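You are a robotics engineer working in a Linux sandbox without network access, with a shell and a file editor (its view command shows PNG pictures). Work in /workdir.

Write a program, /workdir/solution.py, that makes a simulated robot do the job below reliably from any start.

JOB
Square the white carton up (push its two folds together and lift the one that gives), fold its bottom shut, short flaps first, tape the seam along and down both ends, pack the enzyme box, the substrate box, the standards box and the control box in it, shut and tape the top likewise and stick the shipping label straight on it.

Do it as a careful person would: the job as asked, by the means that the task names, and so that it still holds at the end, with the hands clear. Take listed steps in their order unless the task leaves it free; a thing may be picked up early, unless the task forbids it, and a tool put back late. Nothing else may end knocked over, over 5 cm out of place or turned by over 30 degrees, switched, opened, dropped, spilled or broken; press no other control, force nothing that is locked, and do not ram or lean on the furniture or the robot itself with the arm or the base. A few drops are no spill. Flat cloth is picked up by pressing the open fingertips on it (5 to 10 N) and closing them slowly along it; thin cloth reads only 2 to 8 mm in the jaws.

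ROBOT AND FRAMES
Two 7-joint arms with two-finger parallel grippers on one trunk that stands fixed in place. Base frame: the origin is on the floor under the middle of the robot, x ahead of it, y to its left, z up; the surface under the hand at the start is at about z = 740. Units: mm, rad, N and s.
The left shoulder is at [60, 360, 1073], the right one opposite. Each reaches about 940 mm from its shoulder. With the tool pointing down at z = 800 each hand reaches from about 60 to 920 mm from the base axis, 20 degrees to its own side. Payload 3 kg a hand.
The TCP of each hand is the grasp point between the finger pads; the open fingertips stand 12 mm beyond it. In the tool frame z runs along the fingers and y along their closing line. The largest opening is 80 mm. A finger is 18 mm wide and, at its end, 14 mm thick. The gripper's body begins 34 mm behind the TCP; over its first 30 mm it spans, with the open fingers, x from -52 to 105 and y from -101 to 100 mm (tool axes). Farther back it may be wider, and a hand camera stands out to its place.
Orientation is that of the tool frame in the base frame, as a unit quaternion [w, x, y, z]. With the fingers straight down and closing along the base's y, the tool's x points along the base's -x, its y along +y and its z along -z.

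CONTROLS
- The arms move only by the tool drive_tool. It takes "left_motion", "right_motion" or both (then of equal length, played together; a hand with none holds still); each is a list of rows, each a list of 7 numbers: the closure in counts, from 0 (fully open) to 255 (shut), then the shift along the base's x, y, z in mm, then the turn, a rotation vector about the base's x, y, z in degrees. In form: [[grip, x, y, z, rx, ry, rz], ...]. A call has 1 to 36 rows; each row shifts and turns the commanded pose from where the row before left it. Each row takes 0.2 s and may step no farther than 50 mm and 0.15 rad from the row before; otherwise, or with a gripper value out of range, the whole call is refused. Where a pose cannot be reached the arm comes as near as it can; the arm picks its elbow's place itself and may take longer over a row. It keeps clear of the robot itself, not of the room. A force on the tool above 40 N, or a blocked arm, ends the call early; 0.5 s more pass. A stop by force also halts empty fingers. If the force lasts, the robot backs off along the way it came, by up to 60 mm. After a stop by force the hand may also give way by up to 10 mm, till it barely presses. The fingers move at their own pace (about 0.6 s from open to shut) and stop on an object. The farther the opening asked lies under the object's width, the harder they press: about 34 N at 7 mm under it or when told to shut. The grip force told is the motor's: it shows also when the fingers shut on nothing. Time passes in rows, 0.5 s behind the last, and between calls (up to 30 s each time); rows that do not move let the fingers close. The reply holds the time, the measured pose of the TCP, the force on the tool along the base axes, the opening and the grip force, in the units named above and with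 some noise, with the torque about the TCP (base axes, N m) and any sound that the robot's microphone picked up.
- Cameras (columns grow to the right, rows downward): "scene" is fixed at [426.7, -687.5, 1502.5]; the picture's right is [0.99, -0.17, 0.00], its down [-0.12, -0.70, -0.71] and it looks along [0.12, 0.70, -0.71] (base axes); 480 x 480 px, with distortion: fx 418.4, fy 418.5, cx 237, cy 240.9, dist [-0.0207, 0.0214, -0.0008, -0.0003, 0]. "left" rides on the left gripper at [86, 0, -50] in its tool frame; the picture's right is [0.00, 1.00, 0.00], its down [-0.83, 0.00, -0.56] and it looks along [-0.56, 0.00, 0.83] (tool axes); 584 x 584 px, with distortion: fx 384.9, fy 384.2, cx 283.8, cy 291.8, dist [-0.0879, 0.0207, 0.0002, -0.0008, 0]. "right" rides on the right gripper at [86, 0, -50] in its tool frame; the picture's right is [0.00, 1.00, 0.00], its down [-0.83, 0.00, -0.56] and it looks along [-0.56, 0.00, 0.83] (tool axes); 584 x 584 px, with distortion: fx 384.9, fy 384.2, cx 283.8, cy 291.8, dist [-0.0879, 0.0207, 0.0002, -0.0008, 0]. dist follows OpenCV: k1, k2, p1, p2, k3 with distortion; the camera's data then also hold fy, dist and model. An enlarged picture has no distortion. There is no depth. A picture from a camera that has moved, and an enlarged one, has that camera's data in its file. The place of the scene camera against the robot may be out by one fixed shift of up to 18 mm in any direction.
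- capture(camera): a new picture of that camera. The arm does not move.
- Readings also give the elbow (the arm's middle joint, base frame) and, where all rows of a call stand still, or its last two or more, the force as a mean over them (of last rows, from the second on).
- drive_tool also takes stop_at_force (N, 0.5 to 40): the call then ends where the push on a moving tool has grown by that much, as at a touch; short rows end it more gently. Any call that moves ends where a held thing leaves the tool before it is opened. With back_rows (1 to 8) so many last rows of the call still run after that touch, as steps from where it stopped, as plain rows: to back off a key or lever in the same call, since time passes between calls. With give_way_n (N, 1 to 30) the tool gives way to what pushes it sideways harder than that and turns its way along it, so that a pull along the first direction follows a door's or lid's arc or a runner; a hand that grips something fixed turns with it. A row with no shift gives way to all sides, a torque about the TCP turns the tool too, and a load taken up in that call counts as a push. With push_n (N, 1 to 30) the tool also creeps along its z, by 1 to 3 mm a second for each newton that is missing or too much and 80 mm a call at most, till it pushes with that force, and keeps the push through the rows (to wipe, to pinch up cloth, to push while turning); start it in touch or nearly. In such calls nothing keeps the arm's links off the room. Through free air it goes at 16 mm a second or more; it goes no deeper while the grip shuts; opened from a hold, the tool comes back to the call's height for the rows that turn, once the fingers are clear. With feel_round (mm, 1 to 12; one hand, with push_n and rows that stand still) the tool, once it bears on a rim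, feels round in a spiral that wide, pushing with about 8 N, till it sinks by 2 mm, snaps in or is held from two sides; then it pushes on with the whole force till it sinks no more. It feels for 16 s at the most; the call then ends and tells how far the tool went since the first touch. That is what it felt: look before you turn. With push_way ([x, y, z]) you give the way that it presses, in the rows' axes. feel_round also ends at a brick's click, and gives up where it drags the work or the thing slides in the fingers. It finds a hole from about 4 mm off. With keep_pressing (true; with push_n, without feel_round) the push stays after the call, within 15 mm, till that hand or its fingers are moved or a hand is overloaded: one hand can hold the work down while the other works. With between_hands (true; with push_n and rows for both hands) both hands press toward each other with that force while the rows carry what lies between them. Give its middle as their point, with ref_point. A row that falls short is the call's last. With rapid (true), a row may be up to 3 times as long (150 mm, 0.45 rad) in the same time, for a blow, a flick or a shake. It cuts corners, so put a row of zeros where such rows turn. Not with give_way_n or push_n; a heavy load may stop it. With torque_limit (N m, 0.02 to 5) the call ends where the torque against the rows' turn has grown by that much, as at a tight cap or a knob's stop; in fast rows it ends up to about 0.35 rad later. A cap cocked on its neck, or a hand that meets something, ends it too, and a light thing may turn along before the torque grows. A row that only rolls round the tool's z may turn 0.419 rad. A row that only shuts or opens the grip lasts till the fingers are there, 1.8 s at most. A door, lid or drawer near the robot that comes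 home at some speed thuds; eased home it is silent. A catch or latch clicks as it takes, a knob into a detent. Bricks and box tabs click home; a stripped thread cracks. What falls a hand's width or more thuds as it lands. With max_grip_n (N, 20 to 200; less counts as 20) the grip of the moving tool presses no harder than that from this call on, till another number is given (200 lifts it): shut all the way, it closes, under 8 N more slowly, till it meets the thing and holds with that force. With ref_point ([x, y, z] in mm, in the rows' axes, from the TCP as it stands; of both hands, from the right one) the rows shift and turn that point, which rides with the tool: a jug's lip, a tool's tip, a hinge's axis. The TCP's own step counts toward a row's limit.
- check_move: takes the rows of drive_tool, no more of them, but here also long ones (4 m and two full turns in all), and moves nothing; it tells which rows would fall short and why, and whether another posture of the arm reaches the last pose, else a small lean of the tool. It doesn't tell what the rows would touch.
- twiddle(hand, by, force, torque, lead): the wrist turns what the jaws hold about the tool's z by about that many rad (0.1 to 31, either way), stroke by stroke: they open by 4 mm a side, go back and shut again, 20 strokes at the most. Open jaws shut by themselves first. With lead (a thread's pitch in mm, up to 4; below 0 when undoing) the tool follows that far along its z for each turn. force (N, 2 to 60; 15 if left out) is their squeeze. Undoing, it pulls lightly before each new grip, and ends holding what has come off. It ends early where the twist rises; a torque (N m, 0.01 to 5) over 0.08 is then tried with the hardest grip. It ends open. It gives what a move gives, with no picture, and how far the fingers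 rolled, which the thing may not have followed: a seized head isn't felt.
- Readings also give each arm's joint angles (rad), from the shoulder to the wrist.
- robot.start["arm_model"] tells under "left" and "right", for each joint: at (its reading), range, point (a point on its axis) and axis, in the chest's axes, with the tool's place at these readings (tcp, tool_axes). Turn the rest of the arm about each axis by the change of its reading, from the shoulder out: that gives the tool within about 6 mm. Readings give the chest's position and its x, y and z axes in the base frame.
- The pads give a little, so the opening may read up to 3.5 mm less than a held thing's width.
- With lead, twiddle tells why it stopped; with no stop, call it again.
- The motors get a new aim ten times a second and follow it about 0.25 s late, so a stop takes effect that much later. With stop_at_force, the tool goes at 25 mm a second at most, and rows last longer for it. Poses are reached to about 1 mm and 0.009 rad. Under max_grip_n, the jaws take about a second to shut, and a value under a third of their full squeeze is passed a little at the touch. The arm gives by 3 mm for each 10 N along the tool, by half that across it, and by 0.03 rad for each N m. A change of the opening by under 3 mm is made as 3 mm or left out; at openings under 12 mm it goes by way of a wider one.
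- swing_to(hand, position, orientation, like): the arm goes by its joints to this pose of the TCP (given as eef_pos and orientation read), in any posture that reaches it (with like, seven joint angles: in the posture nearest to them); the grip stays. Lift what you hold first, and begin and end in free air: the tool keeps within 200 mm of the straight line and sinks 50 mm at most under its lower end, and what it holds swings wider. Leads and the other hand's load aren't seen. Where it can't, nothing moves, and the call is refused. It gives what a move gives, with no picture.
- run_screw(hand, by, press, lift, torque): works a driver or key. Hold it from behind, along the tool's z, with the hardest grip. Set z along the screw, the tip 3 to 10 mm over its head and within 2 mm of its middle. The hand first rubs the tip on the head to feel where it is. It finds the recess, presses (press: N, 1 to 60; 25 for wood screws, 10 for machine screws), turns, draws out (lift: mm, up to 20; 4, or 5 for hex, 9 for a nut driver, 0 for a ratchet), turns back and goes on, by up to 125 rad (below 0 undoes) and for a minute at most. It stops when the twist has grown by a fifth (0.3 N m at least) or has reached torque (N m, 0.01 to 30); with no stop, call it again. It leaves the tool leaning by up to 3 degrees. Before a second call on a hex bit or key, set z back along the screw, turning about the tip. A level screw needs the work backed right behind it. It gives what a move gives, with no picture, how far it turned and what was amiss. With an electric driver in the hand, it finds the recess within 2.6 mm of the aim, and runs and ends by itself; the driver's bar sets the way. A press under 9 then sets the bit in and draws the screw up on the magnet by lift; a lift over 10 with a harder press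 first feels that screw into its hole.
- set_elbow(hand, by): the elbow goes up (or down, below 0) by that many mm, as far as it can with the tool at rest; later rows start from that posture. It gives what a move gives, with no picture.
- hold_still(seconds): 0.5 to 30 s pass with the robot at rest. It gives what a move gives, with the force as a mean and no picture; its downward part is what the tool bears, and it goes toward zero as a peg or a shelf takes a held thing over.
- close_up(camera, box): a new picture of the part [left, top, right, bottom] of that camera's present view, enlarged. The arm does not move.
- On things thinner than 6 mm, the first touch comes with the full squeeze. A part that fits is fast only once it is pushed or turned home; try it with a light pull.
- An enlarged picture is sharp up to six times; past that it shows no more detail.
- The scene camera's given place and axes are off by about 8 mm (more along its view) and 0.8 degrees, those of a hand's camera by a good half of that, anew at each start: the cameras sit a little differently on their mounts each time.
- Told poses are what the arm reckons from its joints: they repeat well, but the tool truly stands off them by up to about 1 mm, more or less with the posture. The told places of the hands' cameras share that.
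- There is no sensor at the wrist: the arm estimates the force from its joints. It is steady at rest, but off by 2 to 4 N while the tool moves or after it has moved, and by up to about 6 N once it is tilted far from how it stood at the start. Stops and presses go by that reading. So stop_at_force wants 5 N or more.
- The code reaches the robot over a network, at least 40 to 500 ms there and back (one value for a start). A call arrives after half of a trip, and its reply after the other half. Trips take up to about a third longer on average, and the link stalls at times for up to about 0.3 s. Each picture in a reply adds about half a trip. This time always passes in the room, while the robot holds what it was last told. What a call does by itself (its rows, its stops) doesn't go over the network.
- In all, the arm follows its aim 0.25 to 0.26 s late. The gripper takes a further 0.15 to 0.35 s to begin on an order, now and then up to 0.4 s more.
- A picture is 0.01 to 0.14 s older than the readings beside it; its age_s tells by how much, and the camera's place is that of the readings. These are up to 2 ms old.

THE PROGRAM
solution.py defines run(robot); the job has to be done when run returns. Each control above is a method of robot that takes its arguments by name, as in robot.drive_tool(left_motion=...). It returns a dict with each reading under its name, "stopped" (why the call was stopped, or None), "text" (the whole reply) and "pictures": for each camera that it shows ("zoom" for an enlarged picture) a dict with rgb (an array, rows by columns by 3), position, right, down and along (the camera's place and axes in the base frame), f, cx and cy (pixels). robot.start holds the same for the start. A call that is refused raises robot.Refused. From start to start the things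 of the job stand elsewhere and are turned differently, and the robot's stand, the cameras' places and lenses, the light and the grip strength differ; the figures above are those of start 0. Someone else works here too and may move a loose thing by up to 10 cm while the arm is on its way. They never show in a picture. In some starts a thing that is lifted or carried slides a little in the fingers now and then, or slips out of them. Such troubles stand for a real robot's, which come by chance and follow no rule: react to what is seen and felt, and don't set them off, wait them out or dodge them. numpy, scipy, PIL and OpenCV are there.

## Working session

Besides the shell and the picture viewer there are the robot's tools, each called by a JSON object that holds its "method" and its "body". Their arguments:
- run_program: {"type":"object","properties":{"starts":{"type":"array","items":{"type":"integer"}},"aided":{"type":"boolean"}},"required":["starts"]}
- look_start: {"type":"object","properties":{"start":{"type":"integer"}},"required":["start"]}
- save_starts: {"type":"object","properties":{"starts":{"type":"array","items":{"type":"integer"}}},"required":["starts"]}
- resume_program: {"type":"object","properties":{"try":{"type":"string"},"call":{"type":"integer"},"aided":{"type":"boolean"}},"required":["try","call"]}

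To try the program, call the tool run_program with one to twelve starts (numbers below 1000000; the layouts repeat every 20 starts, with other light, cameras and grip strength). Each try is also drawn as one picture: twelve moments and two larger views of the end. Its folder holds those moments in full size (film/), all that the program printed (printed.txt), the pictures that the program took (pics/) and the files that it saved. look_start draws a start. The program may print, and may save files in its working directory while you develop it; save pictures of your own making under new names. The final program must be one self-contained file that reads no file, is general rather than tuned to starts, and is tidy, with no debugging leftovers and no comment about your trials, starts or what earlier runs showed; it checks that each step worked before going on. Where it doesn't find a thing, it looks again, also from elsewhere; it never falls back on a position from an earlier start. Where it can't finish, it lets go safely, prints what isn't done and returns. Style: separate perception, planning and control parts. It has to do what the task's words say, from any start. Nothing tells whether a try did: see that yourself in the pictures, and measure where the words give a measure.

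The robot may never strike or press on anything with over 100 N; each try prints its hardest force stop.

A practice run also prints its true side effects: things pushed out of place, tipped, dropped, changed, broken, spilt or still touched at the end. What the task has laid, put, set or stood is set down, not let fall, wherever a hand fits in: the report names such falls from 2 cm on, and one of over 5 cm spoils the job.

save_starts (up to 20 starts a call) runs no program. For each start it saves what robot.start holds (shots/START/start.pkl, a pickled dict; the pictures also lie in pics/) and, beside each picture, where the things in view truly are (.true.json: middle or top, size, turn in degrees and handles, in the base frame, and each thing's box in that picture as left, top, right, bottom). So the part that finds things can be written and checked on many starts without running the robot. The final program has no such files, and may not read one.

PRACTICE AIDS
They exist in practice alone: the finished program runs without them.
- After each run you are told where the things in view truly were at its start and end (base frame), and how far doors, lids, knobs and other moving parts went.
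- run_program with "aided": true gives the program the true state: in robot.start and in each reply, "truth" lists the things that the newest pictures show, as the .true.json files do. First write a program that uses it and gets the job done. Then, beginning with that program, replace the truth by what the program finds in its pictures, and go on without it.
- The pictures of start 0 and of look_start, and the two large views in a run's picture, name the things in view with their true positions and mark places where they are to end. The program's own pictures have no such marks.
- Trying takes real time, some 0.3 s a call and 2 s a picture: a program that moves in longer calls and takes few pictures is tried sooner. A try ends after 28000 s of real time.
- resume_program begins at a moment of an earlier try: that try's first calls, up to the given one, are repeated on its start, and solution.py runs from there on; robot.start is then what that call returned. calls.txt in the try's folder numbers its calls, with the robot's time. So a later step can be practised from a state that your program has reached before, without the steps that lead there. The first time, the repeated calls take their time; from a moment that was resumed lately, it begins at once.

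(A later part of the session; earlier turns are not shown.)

```bash
cd /workdir && sed -n 1,420p src/job.py
```

```text
class Job:
    """The steps of the job. Each ends with a check and can be begun again after a Trouble."""

    def __init__(self, robot):
        self.arms = Arms(robot)
        self.mounts = {hand: np.zeros(6) for hand in HANDS}
        self.workplace = self.tube = self.carton = self.gun = self.label = None
        self.boxes, self.packed = {}, {}
        self.retrying = False
        self.station = None         # of the gun's roller on the carton
        self.label_grip = None      # once the label is in the fingers

    # ---- looking ----

    def look(self, **poses):
        self.arms.travel(**poses)
        return [View(self.arms.picture(hand), self.mounts[hand]) for hand in poses]

    def look_over_table(self):
        self.arms.rise(*HANDS)
        views = [view for left, right in survey_poses() for view in self.look(left=left, right=right)]
        self.arms.rest(*HANDS)
        return views

    def look_round(self, middle, find):
        """Finds the carton in both hands' views, from other places if the first don't show it."""
        self.arms.rise(*HANDS)
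        views = self.look(**carton_view_poses(middle))
        self.arms.untwist()
        try:
            return find(views)
        except NotSeen:
            return find(self.look(**carton_view_poses(middle, other=True)))

    def track(self, place, hover, find):
        """Looks closely where a thing last was and follows it if it has been moved. If it isn't
        there, the whole table is searched."""
        table = self.workplace.table
        for _ in range(4):
            def nearby(points):
                return table.holds(points) & (np.linalg.norm(place.to_own(points)[..., :2], axis=-1) < 170)

            try:
                found = find(self.look(**hover(place)), nearby)
                if found.near(place, 30, 181):
                    return found
            except NotSeen:
                found = find(self.look_over_table(), table.holds)
            place = found
        raise Trouble("a thing isn't found where it seemed to be")

    def locate_tube(self, **expected):
        tube = self.tube = replace(self.tube, **expected)
        middle = tube.at() + 85 * tube.wall_direction(tube.corner)
        self.tube = self.look_round(middle, lambda views: find_tube(views, tube))
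        return self.tube

    def locate_carton(self, guess=None, **expected):
        guess = replace(guess or self.carton, **expected)
        self.carton = self.look_round(guess.lid(up=-20), lambda views: find_carton(views, guess))
        return self.carton

    def find_loose_box(self, name, views, allowed):
        def beside_gun(points):
            return allowed(points) & (abs(self.gun.to_own(points)[..., :2]) > (200, 110)).any(-1)

        return find_box(views, name, beside_gun)

    def locate_box(self, name, R=None):
        def hover(box):
            return {"left": Pose(box.at(up=165), box_grasp(box, box.size).R if R is None else R, 80)}

        self.boxes[name] = self.track(self.boxes[name], hover, partial(self.find_loose_box, name))
        return self.boxes[name]

    def locate_gun(self):
        self.arms.rest("right")
        self.gun = self.track(self.gun, lambda gun: {"right": opened(shifted(gun_grasp(gun), 220 * Z), 80)}, find_gun)
        return self.gun

    def locate_label(self):
        def hover(label):
            top = label.at(up=FEEDER_HEIGHT)
            return {"right": viewing(top + (-90, 0, 260), top)}

        self.arms.rest(*HANDS)
        self.label = self.track(self.label, hover, find_label)
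        return self.label

    def survey(self):
        views = self.look_over_table()
        self.mounts = fit_mounts([views[0::2], views[1::2]])
        views = [view.remounted(self.mounts[hand]) for view, hand in zip(views, itertools.cycle(HANDS))]
        table = find_table(views)
        self.gun = find_gun(views, table.holds)
        self.workplace = Workplace(table, self.gun)
        self.tube = search_tube(views, table)
        self.label = find_label(views, table.holds)
        self.boxes = {name: self.find_loose_box(name, views, table.holds) for name in BOX_SIZES}

    # ---- making room ----

    @contextmanager
    def holding_box(self, name, grasp):
        """Grips the box. After a Trouble it is set down again where it was taken."""
        arms = self.arms
        arms.reach(left=shifted(grasp, 50 * Z))
        arms.move_one("left", grasp, gentle=True)
        arms.set_opening("left", 0)
        try:
            if abs(arms.width("left") + 1.5 - self.boxes[name].size[1]) > 4:
                raise Trouble(f"the {name} box isn't in the fingers")
            yield
        except Trouble:
            if arms.still_holds("left"):
                if level_distance(arms.aim["left"].p, grasp.p) > 10:
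                    arms.rise("left")
                    arms.reach(left=Pose(grasp.p + 220 * Z, grasp.R))
                arms.set_down("left", shifted(grasp, Z), 15)
            arms.set_opening("left", grasp.opening)
            raise

    def slide_box(self, name, pull):
        arms, box = self.arms, self.boxes[name]
        on_top = Pose(box.at(up=box.size[2] + PAD), DOWN, 0)
        arms.reach(left=shifted(on_top, 115 * Z))
        arms.move_one("left", shifted(on_top, 10 * Z), step=25)
        arms.move_one("left", shifted(on_top, -2 * Z), Pose(), shifted(on_top, pull - 2 * Z), step=3)
        self.note("slid")
        arms.shift("left", 115 * Z)
        self.boxes[name] = replace(box, x=box.x + pull[0], y=box.y + pull[1])

    def park_boxes(self):
        arms = self.arms
        while move := next_parking_move(self.workplace, self.boxes):
            name, slot = move
            box = self.locate_box(name)
            pull = forward_pull(self.workplace, self.tube, self.boxes, name)
            if pull is not None:
                self.slide_box(name, pull)
                box = self.locate_box(name)
            grasp, goal = box_grasp(box, box.size), box_grasp(slot, box.size)
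            with self.holding_box(name, grasp):
                arms.move_one("left", Pose(grasp.p + 55 * Z), Pose(goal.p + 55 * Z, goal.R), step=25)
                arms.set_down("left", shifted(goal, Z), 15)
            arms.set_opening("left", goal.opening)
            arms.shift("left", 130 * Z)
            self.boxes[name] = Box(slot.x, slot.y, slot.yaw, box.size)

    def lay_down(self, name):
        arms, box = self.arms, self.boxes[name]
        grasp, path = laying_down_path(box)
        with self.holding_box(name, grasp):
            arms.move_one("left", *path, Pose(), step=6)
        self.note("laid down")
        arms.set_opening("left", grasp.opening)
        arms.shift("left", 130 * Z)
        self.boxes[name] = replace(box, size=BOX_SIZES[name])

    def ready_box(self, name):
        """Finds the box, and brings it back into line if it has been moved or has fallen."""
        for _ in range(4):
            box = self.locate_box(name, leaning(rot(Z, 15) @ Y, -10))
            if not any(box.near(slot, 15, 15, 180) for slot in self.workplace.slots):
                self.park_boxes()
            elif box.on_end:
                self.lay_down(name)
            else:
                return box
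        raise Trouble(f"the {name} box doesn't lie ready")

    # ---- setting the carton up ----

    def drag_flat(self, tube, goal):
        arms = self.arms
        left, right = dragging_poses(tube, 110)
        arms.reach(left=left, right=right)
        arms.move_both([dragging_poses(tube, 20)], step=25)
        arms.move_both([dragging_poses(tube, 8)], step=3)
        self.note("drag")
        off_gun = replace(tube, y=max(tube.y + 15, goal.y))
        arms.move_both([dragging_poses(off_gun.towards(goal, share), 8) for share in np.linspace(0, 1, 16)], step=12)
        arms.move_both([dragging_poses(goal, 8), dragging_poses(goal, 40)], step=15)

    def place_flat(self):
        goal = self.workplace.lying
        for _ in range(3):
            if self.locate_tube().near(goal, 12, 4):
                return
            self.drag_flat(self.tube, goal)
            self.tube = Tube(goal.x, goal.y, goal.yaw)
        raise Trouble("the flat carton doesn't lie where there is room")

    def square_up(self):
        """Pushes the folds together. The left hand does most of the way, to spare the right one's reach."""
        arms, start = self.arms, self.tube
        first = min(start.corner, 80)
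        tube = self.tube = start.towards(self.workplace.squared)

        def at_folds(corner, gap=0.0):
            now = start.towards(tube, (cos(first) - cos(corner)) / (cos(first) - cos(88)))
            return fold_stop_pose(now, corner, gap), fold_lift_pose(now, corner, gap)

        left, right = at_folds(first, 14)
        arms.reach(left=shifted(left, 180 * Z), right=shifted(right, 110 * Z))
        arms.move_both([(shifted(left, 8 * Z), shifted(right, 8 * Z))], step=15)
        arms.move_both([(left, right)], step=2)
        self.note("down")
        arms.move_both([at_folds(first)], step=2)
        arms.move_both([at_folds(corner) for corner in (8, 14, 20, 30, 45, 60, 70, 80, 88) if corner > first],
                       step=6, turn=3)
        arms.move_one("right", upper_wall_pose(tube, 88, -2), step=2)
        self.note("press")
        arms.shift("left", 16 * tube.across - 4 * Z, step=1.5)
        arms.move_one("left", Pose(arms.aim["left"].p + 20 * tube.across + 50 * Z),
                      Pose(tube.at(0, 300, 280), leaning(tube.across, 0)), step=20)
        # The creases spring back, so they are bent as far past square and held there.
        over = [upper_wall_pose(tube, corner, -3) for corner in np.linspace(88, 134, 20)]
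        arms.move_one("right", *over)
        arms.wait(20)
        self.note("over")
        arms.move_one("right", *over[::-1])
        arms.shift("right", 20 * Z, step=5)
        if abs(self.locate_tube(corner=90).corner - 90) > 14:
            raise Trouble("the carton doesn't stand square")

    def stand_bottom_up(self):
        arms, tube, goal = self.arms, self.tube, self.workplace.standing
        path = standing_up_path(tube, goal)
        arms.rest(*HANDS)
        ahead = opened(shifted(path[0], -50 * tube.along), 40)
        arms.move_one("right", Pose(ahead.p + 130 * Z), exact=False)
        arms.reach(right=shifted(ahead, 70 * Z))
        arms.move_one("right", ahead, path[0], Pose(), step=15)
        with self.pinching_flap("right"):
            self.note("pinch")
            arms.move_one("right", *path)
            self.note("stood")
        self.locate_carton(Carton(goal.x, goal.y, goal.yaw, RIM_BOTTOM_UP))

    @contextmanager
    def pinching_flap(self, hand):
        self.arms.set_opening(hand, 0)
        try:
            if not 1.5 < self.arms.width(hand) < 8:
                raise Trouble("the flap isn't in the fingers")
            yield
        finally:
            self.arms.set_opening(hand, 40)

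    # ---- folding ----

    def spread_long_flaps(self):
        arms, carton = self.arms, self.carton

        def both(*numbers):
            return [spreading_pose(carton, side, *numbers) for side in (1, -1)]

        left, right = both(0, 140, -60)
        arms.reach(left=left, right=right)
        arms.move_both([both(0, 118, 18), both(0, 68, 18)], step=15)
        arms.move_both([both(angle) for angle in (*range(0, -86, -5), -85, -85, -85, -85)])
        self.note("spread")
        arms.move_both([both(angle) for angle in range(-80, -29, -10)] + [both(-30, 160)])
        carton = self.locate_carton(left=-46, right=-46)
        if max(carton.left, carton.right) > -30:
            raise Trouble("the long flaps don't stay spread")

    def open_near_flap(self):
        """Bends it out of the packing arm's way, while the other hand holds the far flap."""
        arms, carton = self.arms, self.carton
        pinch = Pose(carton.at(HALF_LENGTH, 15, carton.rim + 68), leaning(carton.across, 8), 40)
        above = shifted(pinch, 50 * Z), near_flap_opening_pose(carton, 0, 115, 8)
        aside = shifted(above[0], 170 * carton.across), shifted(above[1], -170 * carton.across)
        arms.move_both([aside], exact=False)
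        arms.reach(left=above[0], right=above[1])
        arms.move_both([(pinch, near_flap_opening_pose(carton, 0, 68, 8))], step=12)
        angles = (*range(0, -76, -5), *[-75] * 5, -60, -45, -30)
        with self.pinching_flap("left"):
            arms.move_one("right", *(near_flap_opening_pose(carton, angle) for angle in angles))
            self.note("near flap")
        arms.move_both([above, aside], exact=False)
        if self.locate_carton(near_flap=-40).near_flap > -25:
            raise Trouble("the near flap doesn't stay open")

    def fold_short_flaps(self, near_angle):
        """Bends them far in and holds them there, so that they spring back only to about level."""
        arms, carton = self.arms, self.carton
        lag = min(carton.near_flap, 0)

        def both(angle, *numbers):
            return (short_flap_pose(carton, 1, angle, *numbers),
                    short_flap_pose(carton, -1, min(angle + lag * np.interp(angle, (0, 90), (1, 0)), near_angle), *numbers))

        left, right = both(0, 110, 10)
        arms.move_both([(shifted(left, 170 * carton.across), shifted(right, -170 * carton.across))], exact=False)
        arms.reach(left=left, right=right)
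        arms.move_both([both(0, 50, 10), both(0, 50, 2)], step=12)
        arms.move_both([both(angle) for angle in range(5, 156, 5)])
        arms.wait(6)
        self.note("short")
        arms.move_both([both(angle) for angle in range(150, 84, -10)])
        left, right = (shifted(pose, 120 * Z) for pose in both(90))
        arms.move_both([(left, right), (shifted(left, 200 * carton.across), shifted(right, -200 * carton.across))],
                       exact=False)
        carton = self.locate_carton(near_flap=0.6 * near_angle, far_flap=90)
        if min(carton.near_flap, carton.far_flap) < 55:
            raise Trouble("the short flaps don't stay folded")

    def approach_long_flaps(self, along, **sides):
        carton = self.carton
        outside = {hand: long_flap_pose(carton, side, along, -48, 35) for hand, side in sides.items()}
        self.arms.reach(**{hand: shifted(pose, 120 * Z + 15 * sides[hand] * carton.across)
                           for hand, pose in outside.items()})
        self.arms.move(step=15, **{hand: [shifted(pose, 12 * sides[hand] * carton.across),
                                          long_flap_pose(carton, sides[hand], along, -48, 8)]
                                   for hand, pose in outside.items()})

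    def turn_long_flaps(self, along, angles, **sides):
        self.arms.move(**{hand: [long_flap_pose(self.carton, side, along, angle) for angle in angles]
                          for hand, side in sides.items()})

    def fold_long_flaps(self):
        arms, carton = self.arms, self.carton
        shutting, along = range(-45, 91, 3), 0
        if carton.rim == RIM_BOTTOM_UP:
            self.approach_long_flaps(along, left=1, right=-1)
            self.turn_long_flaps(along, shutting, left=1, right=-1)
        else:
            # The near flap stands up too far to be passed, so it is held down for the first.
            along = -62
            holding = Pose(carton.lid(-90, -40, PAD - CARD), leaning(-carton.across, 0), 50)
            arms.reach(right=shifted(holding, 110 * Z))
            arms.move_one("right", shifted(holding, 25 * Z), shifted(holding, 4 * Z), step=15)
            arms.move_one("right", shifted(holding, -7 * Z), step=2)
            self.note("rim")
            self.approach_long_flaps(along, left=1)
            self.turn_long_flaps(along, shutting, left=1)
            arms.shift("right", 15 * Z, step=5)
            arms.move_one("right", shifted(holding, 120 * Z), shifted(holding, 120 * Z - 150 * carton.across))
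            self.approach_long_flaps(along, right=-1)
            self.turn_long_flaps(along, shutting, right=-1)
        arms.wait(6)
        self.note("long")
        self.turn_long_flaps(along, range(90, 30, -5), left=1, right=-1)
        arms.move_both([[Pose(arms.aim[hand].p + 70 * Z + 150 * side * carton.across)
                         for hand, side in zip(HANDS, (1, -1))]], exact=False)
        carton = self.locate_carton(left=53, right=53)
        if min(carton.left, carton.right) < 35:
            raise Trouble("the long flaps don't stay folded")

    # ---- taping ----

    @contextmanager
    def holding_gun(self):
        """Takes the gun up, and afterwards puts it back where it first lay."""
        arms = self.arms
        grasp = gun_grasp(self.locate_gun())
        arms.reach(right=shifted(grasp, 40 * Z))
        arms.move_one("right", grasp, Pose(), step=8)
        arms.set_opening("right", 0)
        if abs(arms.width("right") - GUN_HANDLE_WIDTH) > 4:
            arms.set_opening("right", grasp.opening)
            raise Trouble("the tape gun isn't in the fingers")
        try:
            arms.move_one("right", *gun_raising_path(self.gun))
            self.note("raised")
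            yield
        except Trouble:
            arms.rise(*HANDS)
            raise
        finally:
            if arms.still_holds("right"):
                self.put_gun_back()

    def put_gun_back(self):
        arms, path = self.arms, gun_raising_path(self.workplace.gun)[::-1]
        above = path[0]
        arms.move_one("right", Pose(vec(*above.p[:2], max(arms.aim["right"].p[2], above.p[2])), above.R),
                      step=30, exact=False)
        arms.reach(right=above)
        arms.move_one("right", *path, step=10, turn=4.5)
        self.note("laid")
        arms.set_opening("right", 60)
        self.gun = self.workplace.gun

    def roll(self, *stations, **options):
        """Leads the roller through stations of (along, up, lean, twist), turning about it."""
        path = []
        for station in stations:
            station = np.pad(vec(station), (0, 4 - len(station)))
            count = int(abs(station[2] - self.station[2]) / 3) + 2
            path += [taping_pose(self.carton, *s) for s in np.linspace(self.station, station, count)[1:]]
            self.station = station
        self.arms.move_one("right", *path, **options)

    def bear_on(self, station_at, normal, force):
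        """Goes deeper by the millimetre till the roller presses with this force; returns how deep."""
        unloaded = self.arms.force("right")
        for depth in range(1, 20):
            self.roll(station_at(depth))
            if (self.arms.force("right") - unloaded) @ normal > force:
                return depth
        raise Trouble("the roller doesn't meet the carton")

    def hold_flaps_down(self):
        arms, path = self.arms, holding_down_path(self.carton)
        arms.reach(left=shifted(path[0], 45 * Z))
        arms.move_one("left", *path, step=10)
        view = self.look(right=carton_view_poses(self.carton.lid(up=-20))["right"])
        with suppress(NotSeen):
            self.carton = self.carton.towards(find_carton(view, replace(self.carton, left=90, right=90)))

    def tape_far_end(self):
        """Up the far wall. The handle yields in the pads, so the hand keeps closing in."""
        arms, carton = self.arms, self.carton
        self.station = vec(145, 50, 0, 0)
        behind = taping_pose(carton, *self.station)
        arms.move_one("right", Pose(vec(*arms.aim["right"].p[:2], behind.p[2])), step=30, exact=False)
```

```bash
cd /workdir && sed -n 420,700p src/job.py; cat src/aid.py; cat b
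```

```text
        arms.move_one("right", Pose(vec(*arms.aim["right"].p[:2], behind.p[2])), step=30, exact=False)
        arms.reach(right=behind)
        self.roll((142, -TAIL), step=20)
        self.note("free")
        self.roll((124, -TAIL), (118, -4), step=3)
        self.note("up")
        self.roll((118, 17), step=3)
        self.note("edge")

    def tape_along(self, unstrained):
        """Along the seam, the left hand moving out of the way once the tape holds the flaps."""
        arms, carton = self.arms, self.carton
        start = 118 - 3.2 * gun_twist(arms.width("right") - unstrained)
        self.roll((start, 17, -10), step=4, turn=3)
        up = 16 - self.bear_on(lambda depth: (start, 16 - depth, -10), Z, 7.5)
        self.note(f"top {up}")
        self.roll((45, up - 0.5, -10), step=8)
        self.note("top")
        arms.shift("left", 30 * Z, step=5)
        arms.shift("left", 10 * Z + 230 * carton.across, step=25, exact=False)
        self.roll((-113, up - 0.5, -8), (-113, up - 0.5, -8), (-119, up + 7, -8), step=8)
        self.note("end")

    def tape_near_end(self, unstrained):
        """Over the edge with the handle upright, down the wall with it level, and tilted to cut."""
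        arms, carton = self.arms, self.carton
        self.roll((-130, 15, 5), (-139, 9, 25), (-142, 6, 80), step=4, turn=3)
        arms.take_aim_from_readings("right")
        astride_tape = press_pose(carton.lid(60), -carton.along, 0, 80)
        arms.move_one("left", shifted(astride_tape, 30 * Z + 230 * carton.across), exact=False)
        arms.reach(left=shifted(astride_tape, 20 * Z))
        arms.move_one("left", shifted(astride_tape, -6 * Z), step=4)
        twist = gun_twist(arms.width("right") - unstrained)
        self.roll((-140, -9, 80, twist), step=4)
        self.note("round")
        wall = self.bear_on(lambda depth: (depth - 139, -9, 80, twist), -carton.along, 6) - 139
        self.note(f"wall {wall}")
        self.roll((wall + 1.5, -TAIL, 80, twist), step=3)
        self.note("near wall")
        twist = gun_twist(arms.width("right") - unstrained)
        self.roll((wall - 2, -TAIL, 50, twist), turn=3)
        arms.sounds = ""
        for lean in range(44, 28, -3):
            self.roll(*[(wall - 2, -TAIL, lean, twist)] * 2, turn=1.5)
            if "snap" in arms.sounds:
                break
        self.note(f"cut {lean}")
        self.roll((-175, -TAIL, 40), step=8)

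    def tape_seam(self):
        arms = self.arms
        self.hold_flaps_down()
        with self.holding_gun():
            unstrained = arms.width("right")
            self.tape_far_end()
            self.tape_along(unstrained)
            self.tape_near_end(unstrained)
            arms.shift("left", 20 * Z, step=5)
            arms.shift("left", 40 * Z + 200 * self.carton.across, exact=False)
            self.roll((-175, 60, 30), step=30, exact=False)
        carton = self.locate_carton(left=90, right=90)
        if min(tape_cover(self.look(**end_view_poses(carton)), carton)) < 0.85:
            raise Trouble("the tape doesn't cover the seam and both ends")

    def turn_over(self):
        arms, carton, goal = self.arms, self.carton, self.workplace.standing
        start, end = carton.at(up=109), goal.at(up=80)
        high = (start + end) / 2 * (1, 1, 0) + (TABLE_Z + 185) * Z

        def both(middle, roll, gap):
            turn = (goal.yaw - carton.yaw) * roll / 180
            return [squeezing_pose(carton, side, middle, roll, gap, turn) for side in (1, -1)]

        left, right = both(start + 150 * Z, 0, 70)
        arms.rest(*HANDS)
        arms.reach(left=left, right=right)
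        arms.move_both([both(start, 0, 25)], step=25)
        arms.move_both([both(start, 0, -3.5)], step=3)
        self.note("squeeze")
        way = np.transpose([start + 30 * Z, high, high, end + 25 * Z])
        try:
            arms.move_both([both(vec([np.interp(roll, (0, 40, 130, 180), part) for part in way]), roll, -3.5)
                            for roll in range(0, 181, 6)], step=15)
        except Trouble:
            arms.move_both([both(high, 90, -3.5), both(high, 0, -3.5), both(start, 0, -3.5)], step=15, exact=False)
            raise
        arms.move_both([both(end - 0.5 * Z, 180, -3.5)] * 3 + [both(end, 180, 10)], step=4)
        arms.move_both([both(end + 30 * Z, 180, 60)]
                       + [both(end + 220 * Z, roll, 120) for roll in (180, 120, 60, 0)], exact=False)
        self.locate_carton(Carton(goal.x, goal.y, goal.yaw, RIM_UPRIGHT))

    # ---- packing ----

    def reach_over_carton(self, pose):
        """Above a pose in the carton, with the elbow up so that the forearm will clear the flaps."""
        self.arms.reach(left=pose._replace(p=vec(*pose.p[:2], TABLE_Z + 240)))
        self.arms.raise_elbow("left")
        self.note("above")

    def put_in(self, name):
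        arms, carton, box = self.arms, self.carton, self.ready_box(name)
        berth = free_berth(carton, name, box.size, self.packed.values())
        grasp, goal = packing_grasp(box, berth), packing_pose(carton, box.size, berth)
        entry = shifted(goal, 35 * Z + (5, -6)[berth.row] * carton.along)
        off_edge = grasp.p - 70 * box.leftwards
        arms.reach(left=shifted(grasp, 150 * Z))
        with self.holding_box(name, grasp):
            arms.move_one("left", Pose(grasp.p + 6 * Z), Pose(off_edge + 20 * Z), step=12)
            arms.move_one("left", Pose(off_edge + 200 * Z), step=25)
            self.reach_over_carton(entry)
            arms.move_one("left", shifted(entry, 25 * Z), step=15)
            arms.move_one("left", entry, shifted(goal, 22 * Z), step=5, gentle=True)
            arms.set_down("left", goal, 14)
        self.note(f"down {tuple(berth)}")
        arms.set_opening("left", box.size[1] + (24, 12)[berth.row])
        arms.move_one("left", entry, step=8)
        arms.shift("left", 180 * Z, step=25)

    def lies_inside(self, name):
        self.locate_carton()
        self.arms.rest("right")
        try:
            self.packed[name] = find_box(self.look(left=inside_view_pose(self.carton)), name, self.carton.holds, 5)
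        except NotSeen:
            return False
        self.boxes.pop(name, None)
        return True

    def pack(self, name):
        arms = self.arms
        if not (self.retrying and self.lies_inside(name)):
            arms.rest(*HANDS)
            self.put_in(name)
            if not self.lies_inside(name):
                raise Trouble(f"the {name} box isn't in the carton")
        for _ in range(3):
            path = nudging_path(self.carton, name, self.packed[name])
            if path:
                self.reach_over_carton(path[0])
                arms.move_one("left", path[0], step=15)
                arms.move_one("left", *path, step=6, turn=4, gentle=True)
                arms.shift("left", 180 * Z, step=25)
                self.lies_inside(name)

    # ---- labelling ----

    def turn_for_label(self):
        arms, carton = self.arms, self.carton
        goal = replace(self.workplace.standing, yaw=LabelGrip.suited_to(self.label).carton_yaw)
        if carton.near(goal, 60, 15):
            return
        left, right = turning_poses(carton, 40)
        arms.rest(*HANDS)
        arms.move_both([(shifted(left, vec(0, 120, 100)), shifted(right, vec(0, -120, 100)))], exact=False)
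        arms.reach(left=left, right=right)
        way = [carton.towards(goal, share) for share in np.linspace(0, 1, 25)]
        arms.move_both([turning_poses(place, -4) for place in way] + [turning_poses(way[-1], up) for up in (-4, 20)], step=8)
        if not self.locate_carton(way[-1]).near(goal, 60, 15):
            raise Trouble("the carton didn't turn along")

    def peel_label(self):
        arms, label = self.arms, self.locate_label()
        grip = replace(LabelGrip.suited_to(label), side=1 if self.carton.yaw > 40 else -1)
        edge = label.at(LABEL_OVERHANG - LABEL_LENGTH / 2, 0, FEEDER_HEIGHT)
        pinch = grip.pose(edge, label.along, 48, back=25)
        arms.move_one("right", Pose(vec(520, -420, TABLE_Z + 260), DOWN, 60), exact=False)
        arms.reach(right=shifted(pinch, 100 * Z))
        arms.move_one("right", shifted(pinch, 25 * Z - 8 * label.along), shifted(pinch, -8 * label.along), pinch, step=10)
        self.note("at label")
        arms.move_one("right", *(Pose(opening=w) for w in (45, 30, 20, 0, 0, 0)))
        self.note("pinched")
        arms.shift("right", 40 * Z - 12 * label.along, step=3)
        arms.shift("right", 110 * Z + 30 * label.along, step=10, exact=False)
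        self.note("peeled")
        self.label_grip = grip

    def stick_label(self):
        arms, carton, grip = self.arms, self.carton, self.label_grip
        arms.move_one("right", Pose(vec(580, arms.aim["right"].p[1] + 100, TABLE_Z + 300)),
                      grip.over(carton, -20, 170, 30), exact=False)
        arms.reach(right=grip.over(carton, -20, 100, 30))
        arms.wait(1)
        self.note("over")
        arms.move_one("right", *(grip.over(carton, *numbers) for numbers in ((-22, 84, 30), (-28, 76, 35), (-35, 66, 42))),
                      step=3, turn=2)
        self.note("draped")

        def press(along, up):
            return grip.pressing_pose(carton, along, up)

        arms.reach(left=shifted(press(90, 150), 100 * Y))
        arms.reach(left=press(75, 45))
        arms.move_one("left", press(47, 15), press(47, -3), Pose(), Pose(), step=4)
        self.note("pinned")
        arms.set_opening("right", 16)
        arms.shift("right", -45 * carton.along, step=3)
        self.note("off")
        arms.shift("right", vec(0, -150, 100), exact=False)
        for along in (28, 10, -10, -28, -47):
            arms.shift("left", 18 * Z)
            arms.move_one("left", press(along, 15), press(along, -3), Pose(), step=5)
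        self.note("pressed")
        arms.rest(*HANDS)
        if print_cover(self.look(**carton_view_poses(carton.lid())), carton, LABEL_ACROSS) < 0.05:
            raise Trouble("the label isn't on the carton")

    # ---- the whole ----

    def withdraw(self):
        """Takes the hands clear: first out from under any flap, then up."""
        arms = self.arms
        arms.wait(0.5)
        arms.take_aim_from_readings(*HANDS)
        for hand in HANDS:
            pose = arms.aim[hand]
            if self.carton and not self.carton.holds(pose.p) and level_distance(pose.p, self.carton.at()) < 220:
                arms.shift(hand, -60 * pose.R[:, 2], step=15, exact=False)
        arms.rest(*HANDS)

    def attempt(self, step):
        """Does a step; after a Trouble it looks how things stand and begins again."""
        for tried in range(TRIES):
            self.retrying = tried > 0
            try:
                if self.retrying:
                    self.withdraw()
                    if self.carton:
                        self.locate_carton()
                    elif self.tube:
                        self.locate_tube()
                step()
                return True
            except Trouble as trouble:
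                print(f"Trouble: {trouble}.")
        return False

    def steps(self):
        def closing(face, near_angle):
            return [(f"fold the short flaps of the {face}", partial(self.fold_short_flaps, near_angle)),
                    (f"fold the long flaps of the {face}", self.fold_long_flaps),
                    (f"tape the {face}", self.tape_seam)]

        return [("find the things", self.survey), ("line the boxes up", self.park_boxes),
                ("bring the flat carton to hand", self.place_flat), ("square it up", self.square_up),
                ("stand it bottom up", self.stand_bottom_up), ("spread the bottom's flaps", self.spread_long_flaps),
                *closing("bottom", 155),
                ("turn the carton over", self.turn_over), ("spread the top's flaps", self.spread_long_flaps),
                ("open the near flap", self.open_near_flap),
                *((f"pack the {name} box", partial(self.pack, name)) for name in BOX_SIZES),
                *closing("top", 124),
                ("turn the carton for the label", self.turn_for_label), ("peel the label off", self.peel_label),
                ("stick the label on", self.stick_label)]


def run(robot):
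    job = Job(robot)
    steps = job.steps()
    while steps and job.attempt(steps[0][1]):
        del steps[0]
    with suppress(Trouble):
        job.withdraw()
    print("Not done: " + "; ".join(name for name, _ in steps) if steps else "The job is done.")


# ---------------- development only ----------------
import pickle,base64,time
np.set_printoptions(precision=1,suppress=True,linewidth=200)
import builtins
OUT=open('log.txt','w')
def print(*a): builtins.print(*[str(x).replace('np.float64','').replace('np.float32','') for x in a],file=OUT,flush=True)
def say(*a): print(*a); builtins.print(*[str(x)[:130] for x in a])
TRUE={}; FIRST={}; FRESH=set(); LOG=[]; NCALL=[0]; PICS=[]
def soak(r,moved):
    if moved: FRESH.clear(); PICS.clear()
    for t in r.get('truth') or []: TRUE[t['name']]=t; FIRST.setdefault(t['name'],t); FRESH.add(t['name'])
_call=Arms.call
def call(s,control,**k):
    if control=='swing_to': print('  swing',NCALL[0]+1,k['hand'],np.round(s.readings[k['hand']+'_joint angles'],1).tolist())
    r=_call(s,control,**k); NCALL[0]+=1; soak(r,control not in('capture','swing_to'))
    if r.get('heard') and set(str(r['heard']).replace(',',' ').replace("'",' ').replace('[',' ').replace(']',' ').split())-{'rip'}: print('  heard',NCALL[0],str(r['heard'])[:60])
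    if r.get('stopped'): print('  STOP',NCALL[0],r['stopped'][:90],*[np.round(r[h+'_eef_pos']) for h in HANDS])
    for key in r:
        if 'out of reach' in key: h=key.split()[0]; d=np.linalg.norm(s.pose(h).p-s.aim[h].p); print('  short',NCALL[0],h,round(d),np.round(r[h+'_joint angles'],2).tolist())
    return r
Arms.call=call
def true_gun(): t=TRUE['blue tape gun']; return Place(*t['centre'][:2],t['yaw'])
def true_label(): t=TRUE['shipping label']; return Place(*t['centre'][:2],t['yaw']+90)
def true_box(n):
    t=TRUE[n+' box']; L,W,H=BOX_SIZES[n]; h=t['foot_top_z'][1]-t['foot_top_z'][0]; size=min([(L,W,H),(L,H,W),(H,W,L)],key=lambda s:abs(s[2]-h))
    return Box(*t['centre'][:2],t['yaw'] if size[2]!=L else 102,size)
def true_tube():
    t=TRUE['white carton']; w=[n for n in('white carton left wall','white carton right wall') if n in FRESH]
    return Tube(*t['centre'][:2],t['yaw']+90,TRUE[w[0]]['now'] if w else 180-TRUE['white carton back wall']['now'])
def true_carton(g):
    up=g.rim==RIM_UPRIGHT; s=-1 if up else 1; own={'front':(0,HALF_WIDTH),'back':(0,-HALF_WIDTH),'left':(s*HALF_LENGTH,0),'right':(-s*HALF_LENGTH,0)}; P=[];Q=[]
    for n in FRESH:
        w=n.split()
        if n=='white carton': P.append(own['front']); Q.append(TRUE[n]['centre'][:2])
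        elif w[0]=='white' and w[-1]=='wall': P.append(own[w[2]]); Q.append(TRUE[n]['centre'][:2])
        elif w[0]=='white' and w[-1]=='flap': P.append(own[w[2]]); Q.append(TRUE[n]['pivot'][:2])
    P=np.c_[np.array(P),np.zeros(len(P))]; Q=np.array(Q); P[:,0]+=P[:,1]*s*cos(true_tube().corner)
    x=optimize.least_squares(lambda x:(Place(*x).to_base(P)[:,:2]-Q).ravel(),[g.x,g.y,g.yaw])
    if abs(x.fun).max()>2.5: print('TRUTH FIT',abs(x.fun).max())
    a=lambda n,d:TRUE[k]['now'] if (k:=f"white carton {n} {'top' if up else 'bottom'} flap") in FRESH else d
    return Carton(*x.x,g.rim,a('front',g.left),a('back',g.right),a('left' if up else 'right',g.near_flap),a('right' if up else 'left',g.far_flap))
def show(o): return ' '.join(f'{v:.1f}' if np.isscalar(v) else str(v) for v in vars(o).values()) if hasattr(o,'yaw') else str(o)
def note(s,tag):
    a=s.arms; snd=a.sounds.count('rip'); a.sounds=a.sounds.replace('rip','')
    print(' ',NCALL[0],tag,*[f"{h[0]}{a.force(h).round().astype(int)}w{a.width(h):.1f}q"+','.join(f'{v:.1f}' for v in a.readings[h+'_joint angles']) for h in HANDS],f'rip{snd}' if snd else '')
Job.note=note
JOB=[None]
def watch(nm,true):
    f=globals()[nm]
    def w(views,*a):
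        e=dict(fn=nm,step=JOB[0].now,call=NCALL[0],eyes=[list(v.picture['position']) for v in views],args=[enc(x) for x in a if not callable(x)],mounts=JOB[0].mounts,true=None); LOG.append(e); STAT.clear()
        try: t=true(*a) if FRESH else None; e['true']=enc(t)
        except Exception as x: t=None
        try: o=f(views,*a)
        except Trouble as x: print('  unseen',NCALL[0],nm,x,round(STAT.get('support',0),2)); raise
        e['got']=enc(o); d={k:v-getattr(t,k) for k,v in vars(o).items() if k not in('rim','size','skew')} if t else {}
        if nm=='find_box' and t: d['yaw']=wrap(d['yaw'],180); d['h']=o.size[2]-t.size[2]
        if nm=='find_carton' and min(o.left,o.right)>35: d.pop('near_flap',0); d.pop('far_flap',0)
        bad={k:round(float(v),1) for k,v in d.items() if abs(v)>{'x':3.5,'y':3.5,'yaw':2.5,'h':0}.get(k,6)}
        inside=f'{JOB[0].carton.to_own(o.at()).round()[:2]}' if nm=='find_box' and len(a)>2 else ''
        print(' ',NCALL[0],nm[5:],a[0] if nm=='find_box' else '',show(o),inside,'s%.2f'%STAT.get('support',0),STAT.get('box',''),bad or '')
        if bad and JOB[0].now not in('survey','park'): say('  off',NCALL[0],JOB[0].now,nm,bad)
        return o
    globals()[nm]=w
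watch('find_tube',lambda g:true_tube()); watch('find_carton',true_carton); watch('find_box',lambda n,*a:true_box(n)); watch('find_gun',lambda a:true_gun()); watch('find_label',lambda a:true_label())
for nm in('tape_cover','print_cover'):
    def w(*a,_f=globals()[nm],_n=nm): o=_f(*a); (say if np.min(o)<(.95 if _n[0]=='t' else .12) else print)(' ',_n,NCALL[0],np.round(o,2).tolist()); return o
    globals()[nm]=w
def enc(o):
    if hasattr(o,'__dataclass_fields__'): return ('@',type(o).__name__,{k:enc(v) for k,v in vars(o).items()})
    return {k:enc(v) for k,v in o.items()} if isinstance(o,dict) else o
def dec(o):
    if isinstance(o,tuple) and len(o) and isinstance(o[0],str) and o[0]=='@': return globals()[o[1]](**dec(o[2]))
    return {k:dec(v) for k,v in o.items()} if isinstance(o,dict) else o
def state(j): return enc({k:v for k,v in vars(j).items() if k not in('arms',)})
NAMES='survey park flat square stand open1 short1 long1 tape1 flip open2 near enzyme substrate standards control short2 long2 tape2 turn peel label'.split()
_print=print
def print(*a):
    if str(a[0]).startswith('Trouble'): say('AGAIN',JOB[0].now,NCALL[0],a[0].replace('Trouble: ','').replace('the arm stopped: stopped in ','').replace('the force on the tool passed its limit','force').split(' (the')[0].split(';')[0][:80]); JOB[0].note(''); JOB[0].arms.picture('scene')
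    else: _print(*a)
def run(robot):
    global TRIES
    soak(robot.start,True); j=JOB[0]=Job(robot); steps=list(zip(NAMES,[f for _,f in j.steps()],strict=True)); marks={}
    if FROM:
        d=pickle.loads(base64.b64decode(FROM[1])); vars(j).update(dec(d['state'])); NCALL[0]=d['call']; TRUE.update(d['true']); steps=steps[NAMES.index(FROM[0]):]
    try:
        for n,f in steps:
            j.now=n; j.arms.wait(.5); marks[n]=dict(call=NCALL[0],state=state(j),true=dict(TRUE)); print(n,NCALL[0],j.arms.readings['time'])
            if n==UPTO: return
            if not j.attempt(f): say('FAILED',n); return
        if 'shipping label' in TRUE: t=TRUE['shipping label']; say('label',j.carton.to_own(vec(t['centre'])),round(t['yaw']+90-j.carton.yaw,1),t['foot_top_z'])
        j.withdraw()
    finally:
        pickle.dump(dict(marks=marks,log=LOG),open('log.pkl','wb'))
#!/usr/bin/env python3
"""./b [true] [from RUN STEP] [upto STEP] | ./b final"""
import sys,pickle,base64,glob,json
a=sys.argv[1:]; rd=lambda n:open(f'/workdir/src/{n}.py').read()
s=rd('base')+rd('truesee' if 'true' in a else 'see')+rd('plan')+rd('arms')+rd('job')
if 'final' not in a:
    s+=rd('aid'); FROM=None
    if 'from' in a:
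        i=a.index('from'); d=glob.glob(f'/workdir/runs/{a[i+1]}*')[0] if '_' not in a[i+1] else '/workdir/runs/'+a[i+1]; m=pickle.load(open(d+'/log.pkl','rb'))['marks'][a[i+2]]
        if 'at' in a: m['call']=int(a[a.index('at')+1])
        FROM=(a[i+2],base64.b64encode(pickle.dumps(m)).decode()); print('resume',d.split('/')[-1],m['call'])
    L=[json.load(open(glob.glob(f'/workdir/runs/03[012]_start{i}/truth.json')[0]))['white carton']['centre'] for i in range(20)]
    s+=f"FROM={FROM!r}\nUPTO={a[a.index('upto')+1] if 'upto' in a else None!r}\nLAYOUTS={L}\n"
    if 'extra' in a: s+=rd('extra')
compile(s,'solution.py','exec'); open('/workdir/solution.py','w').write(s)
```

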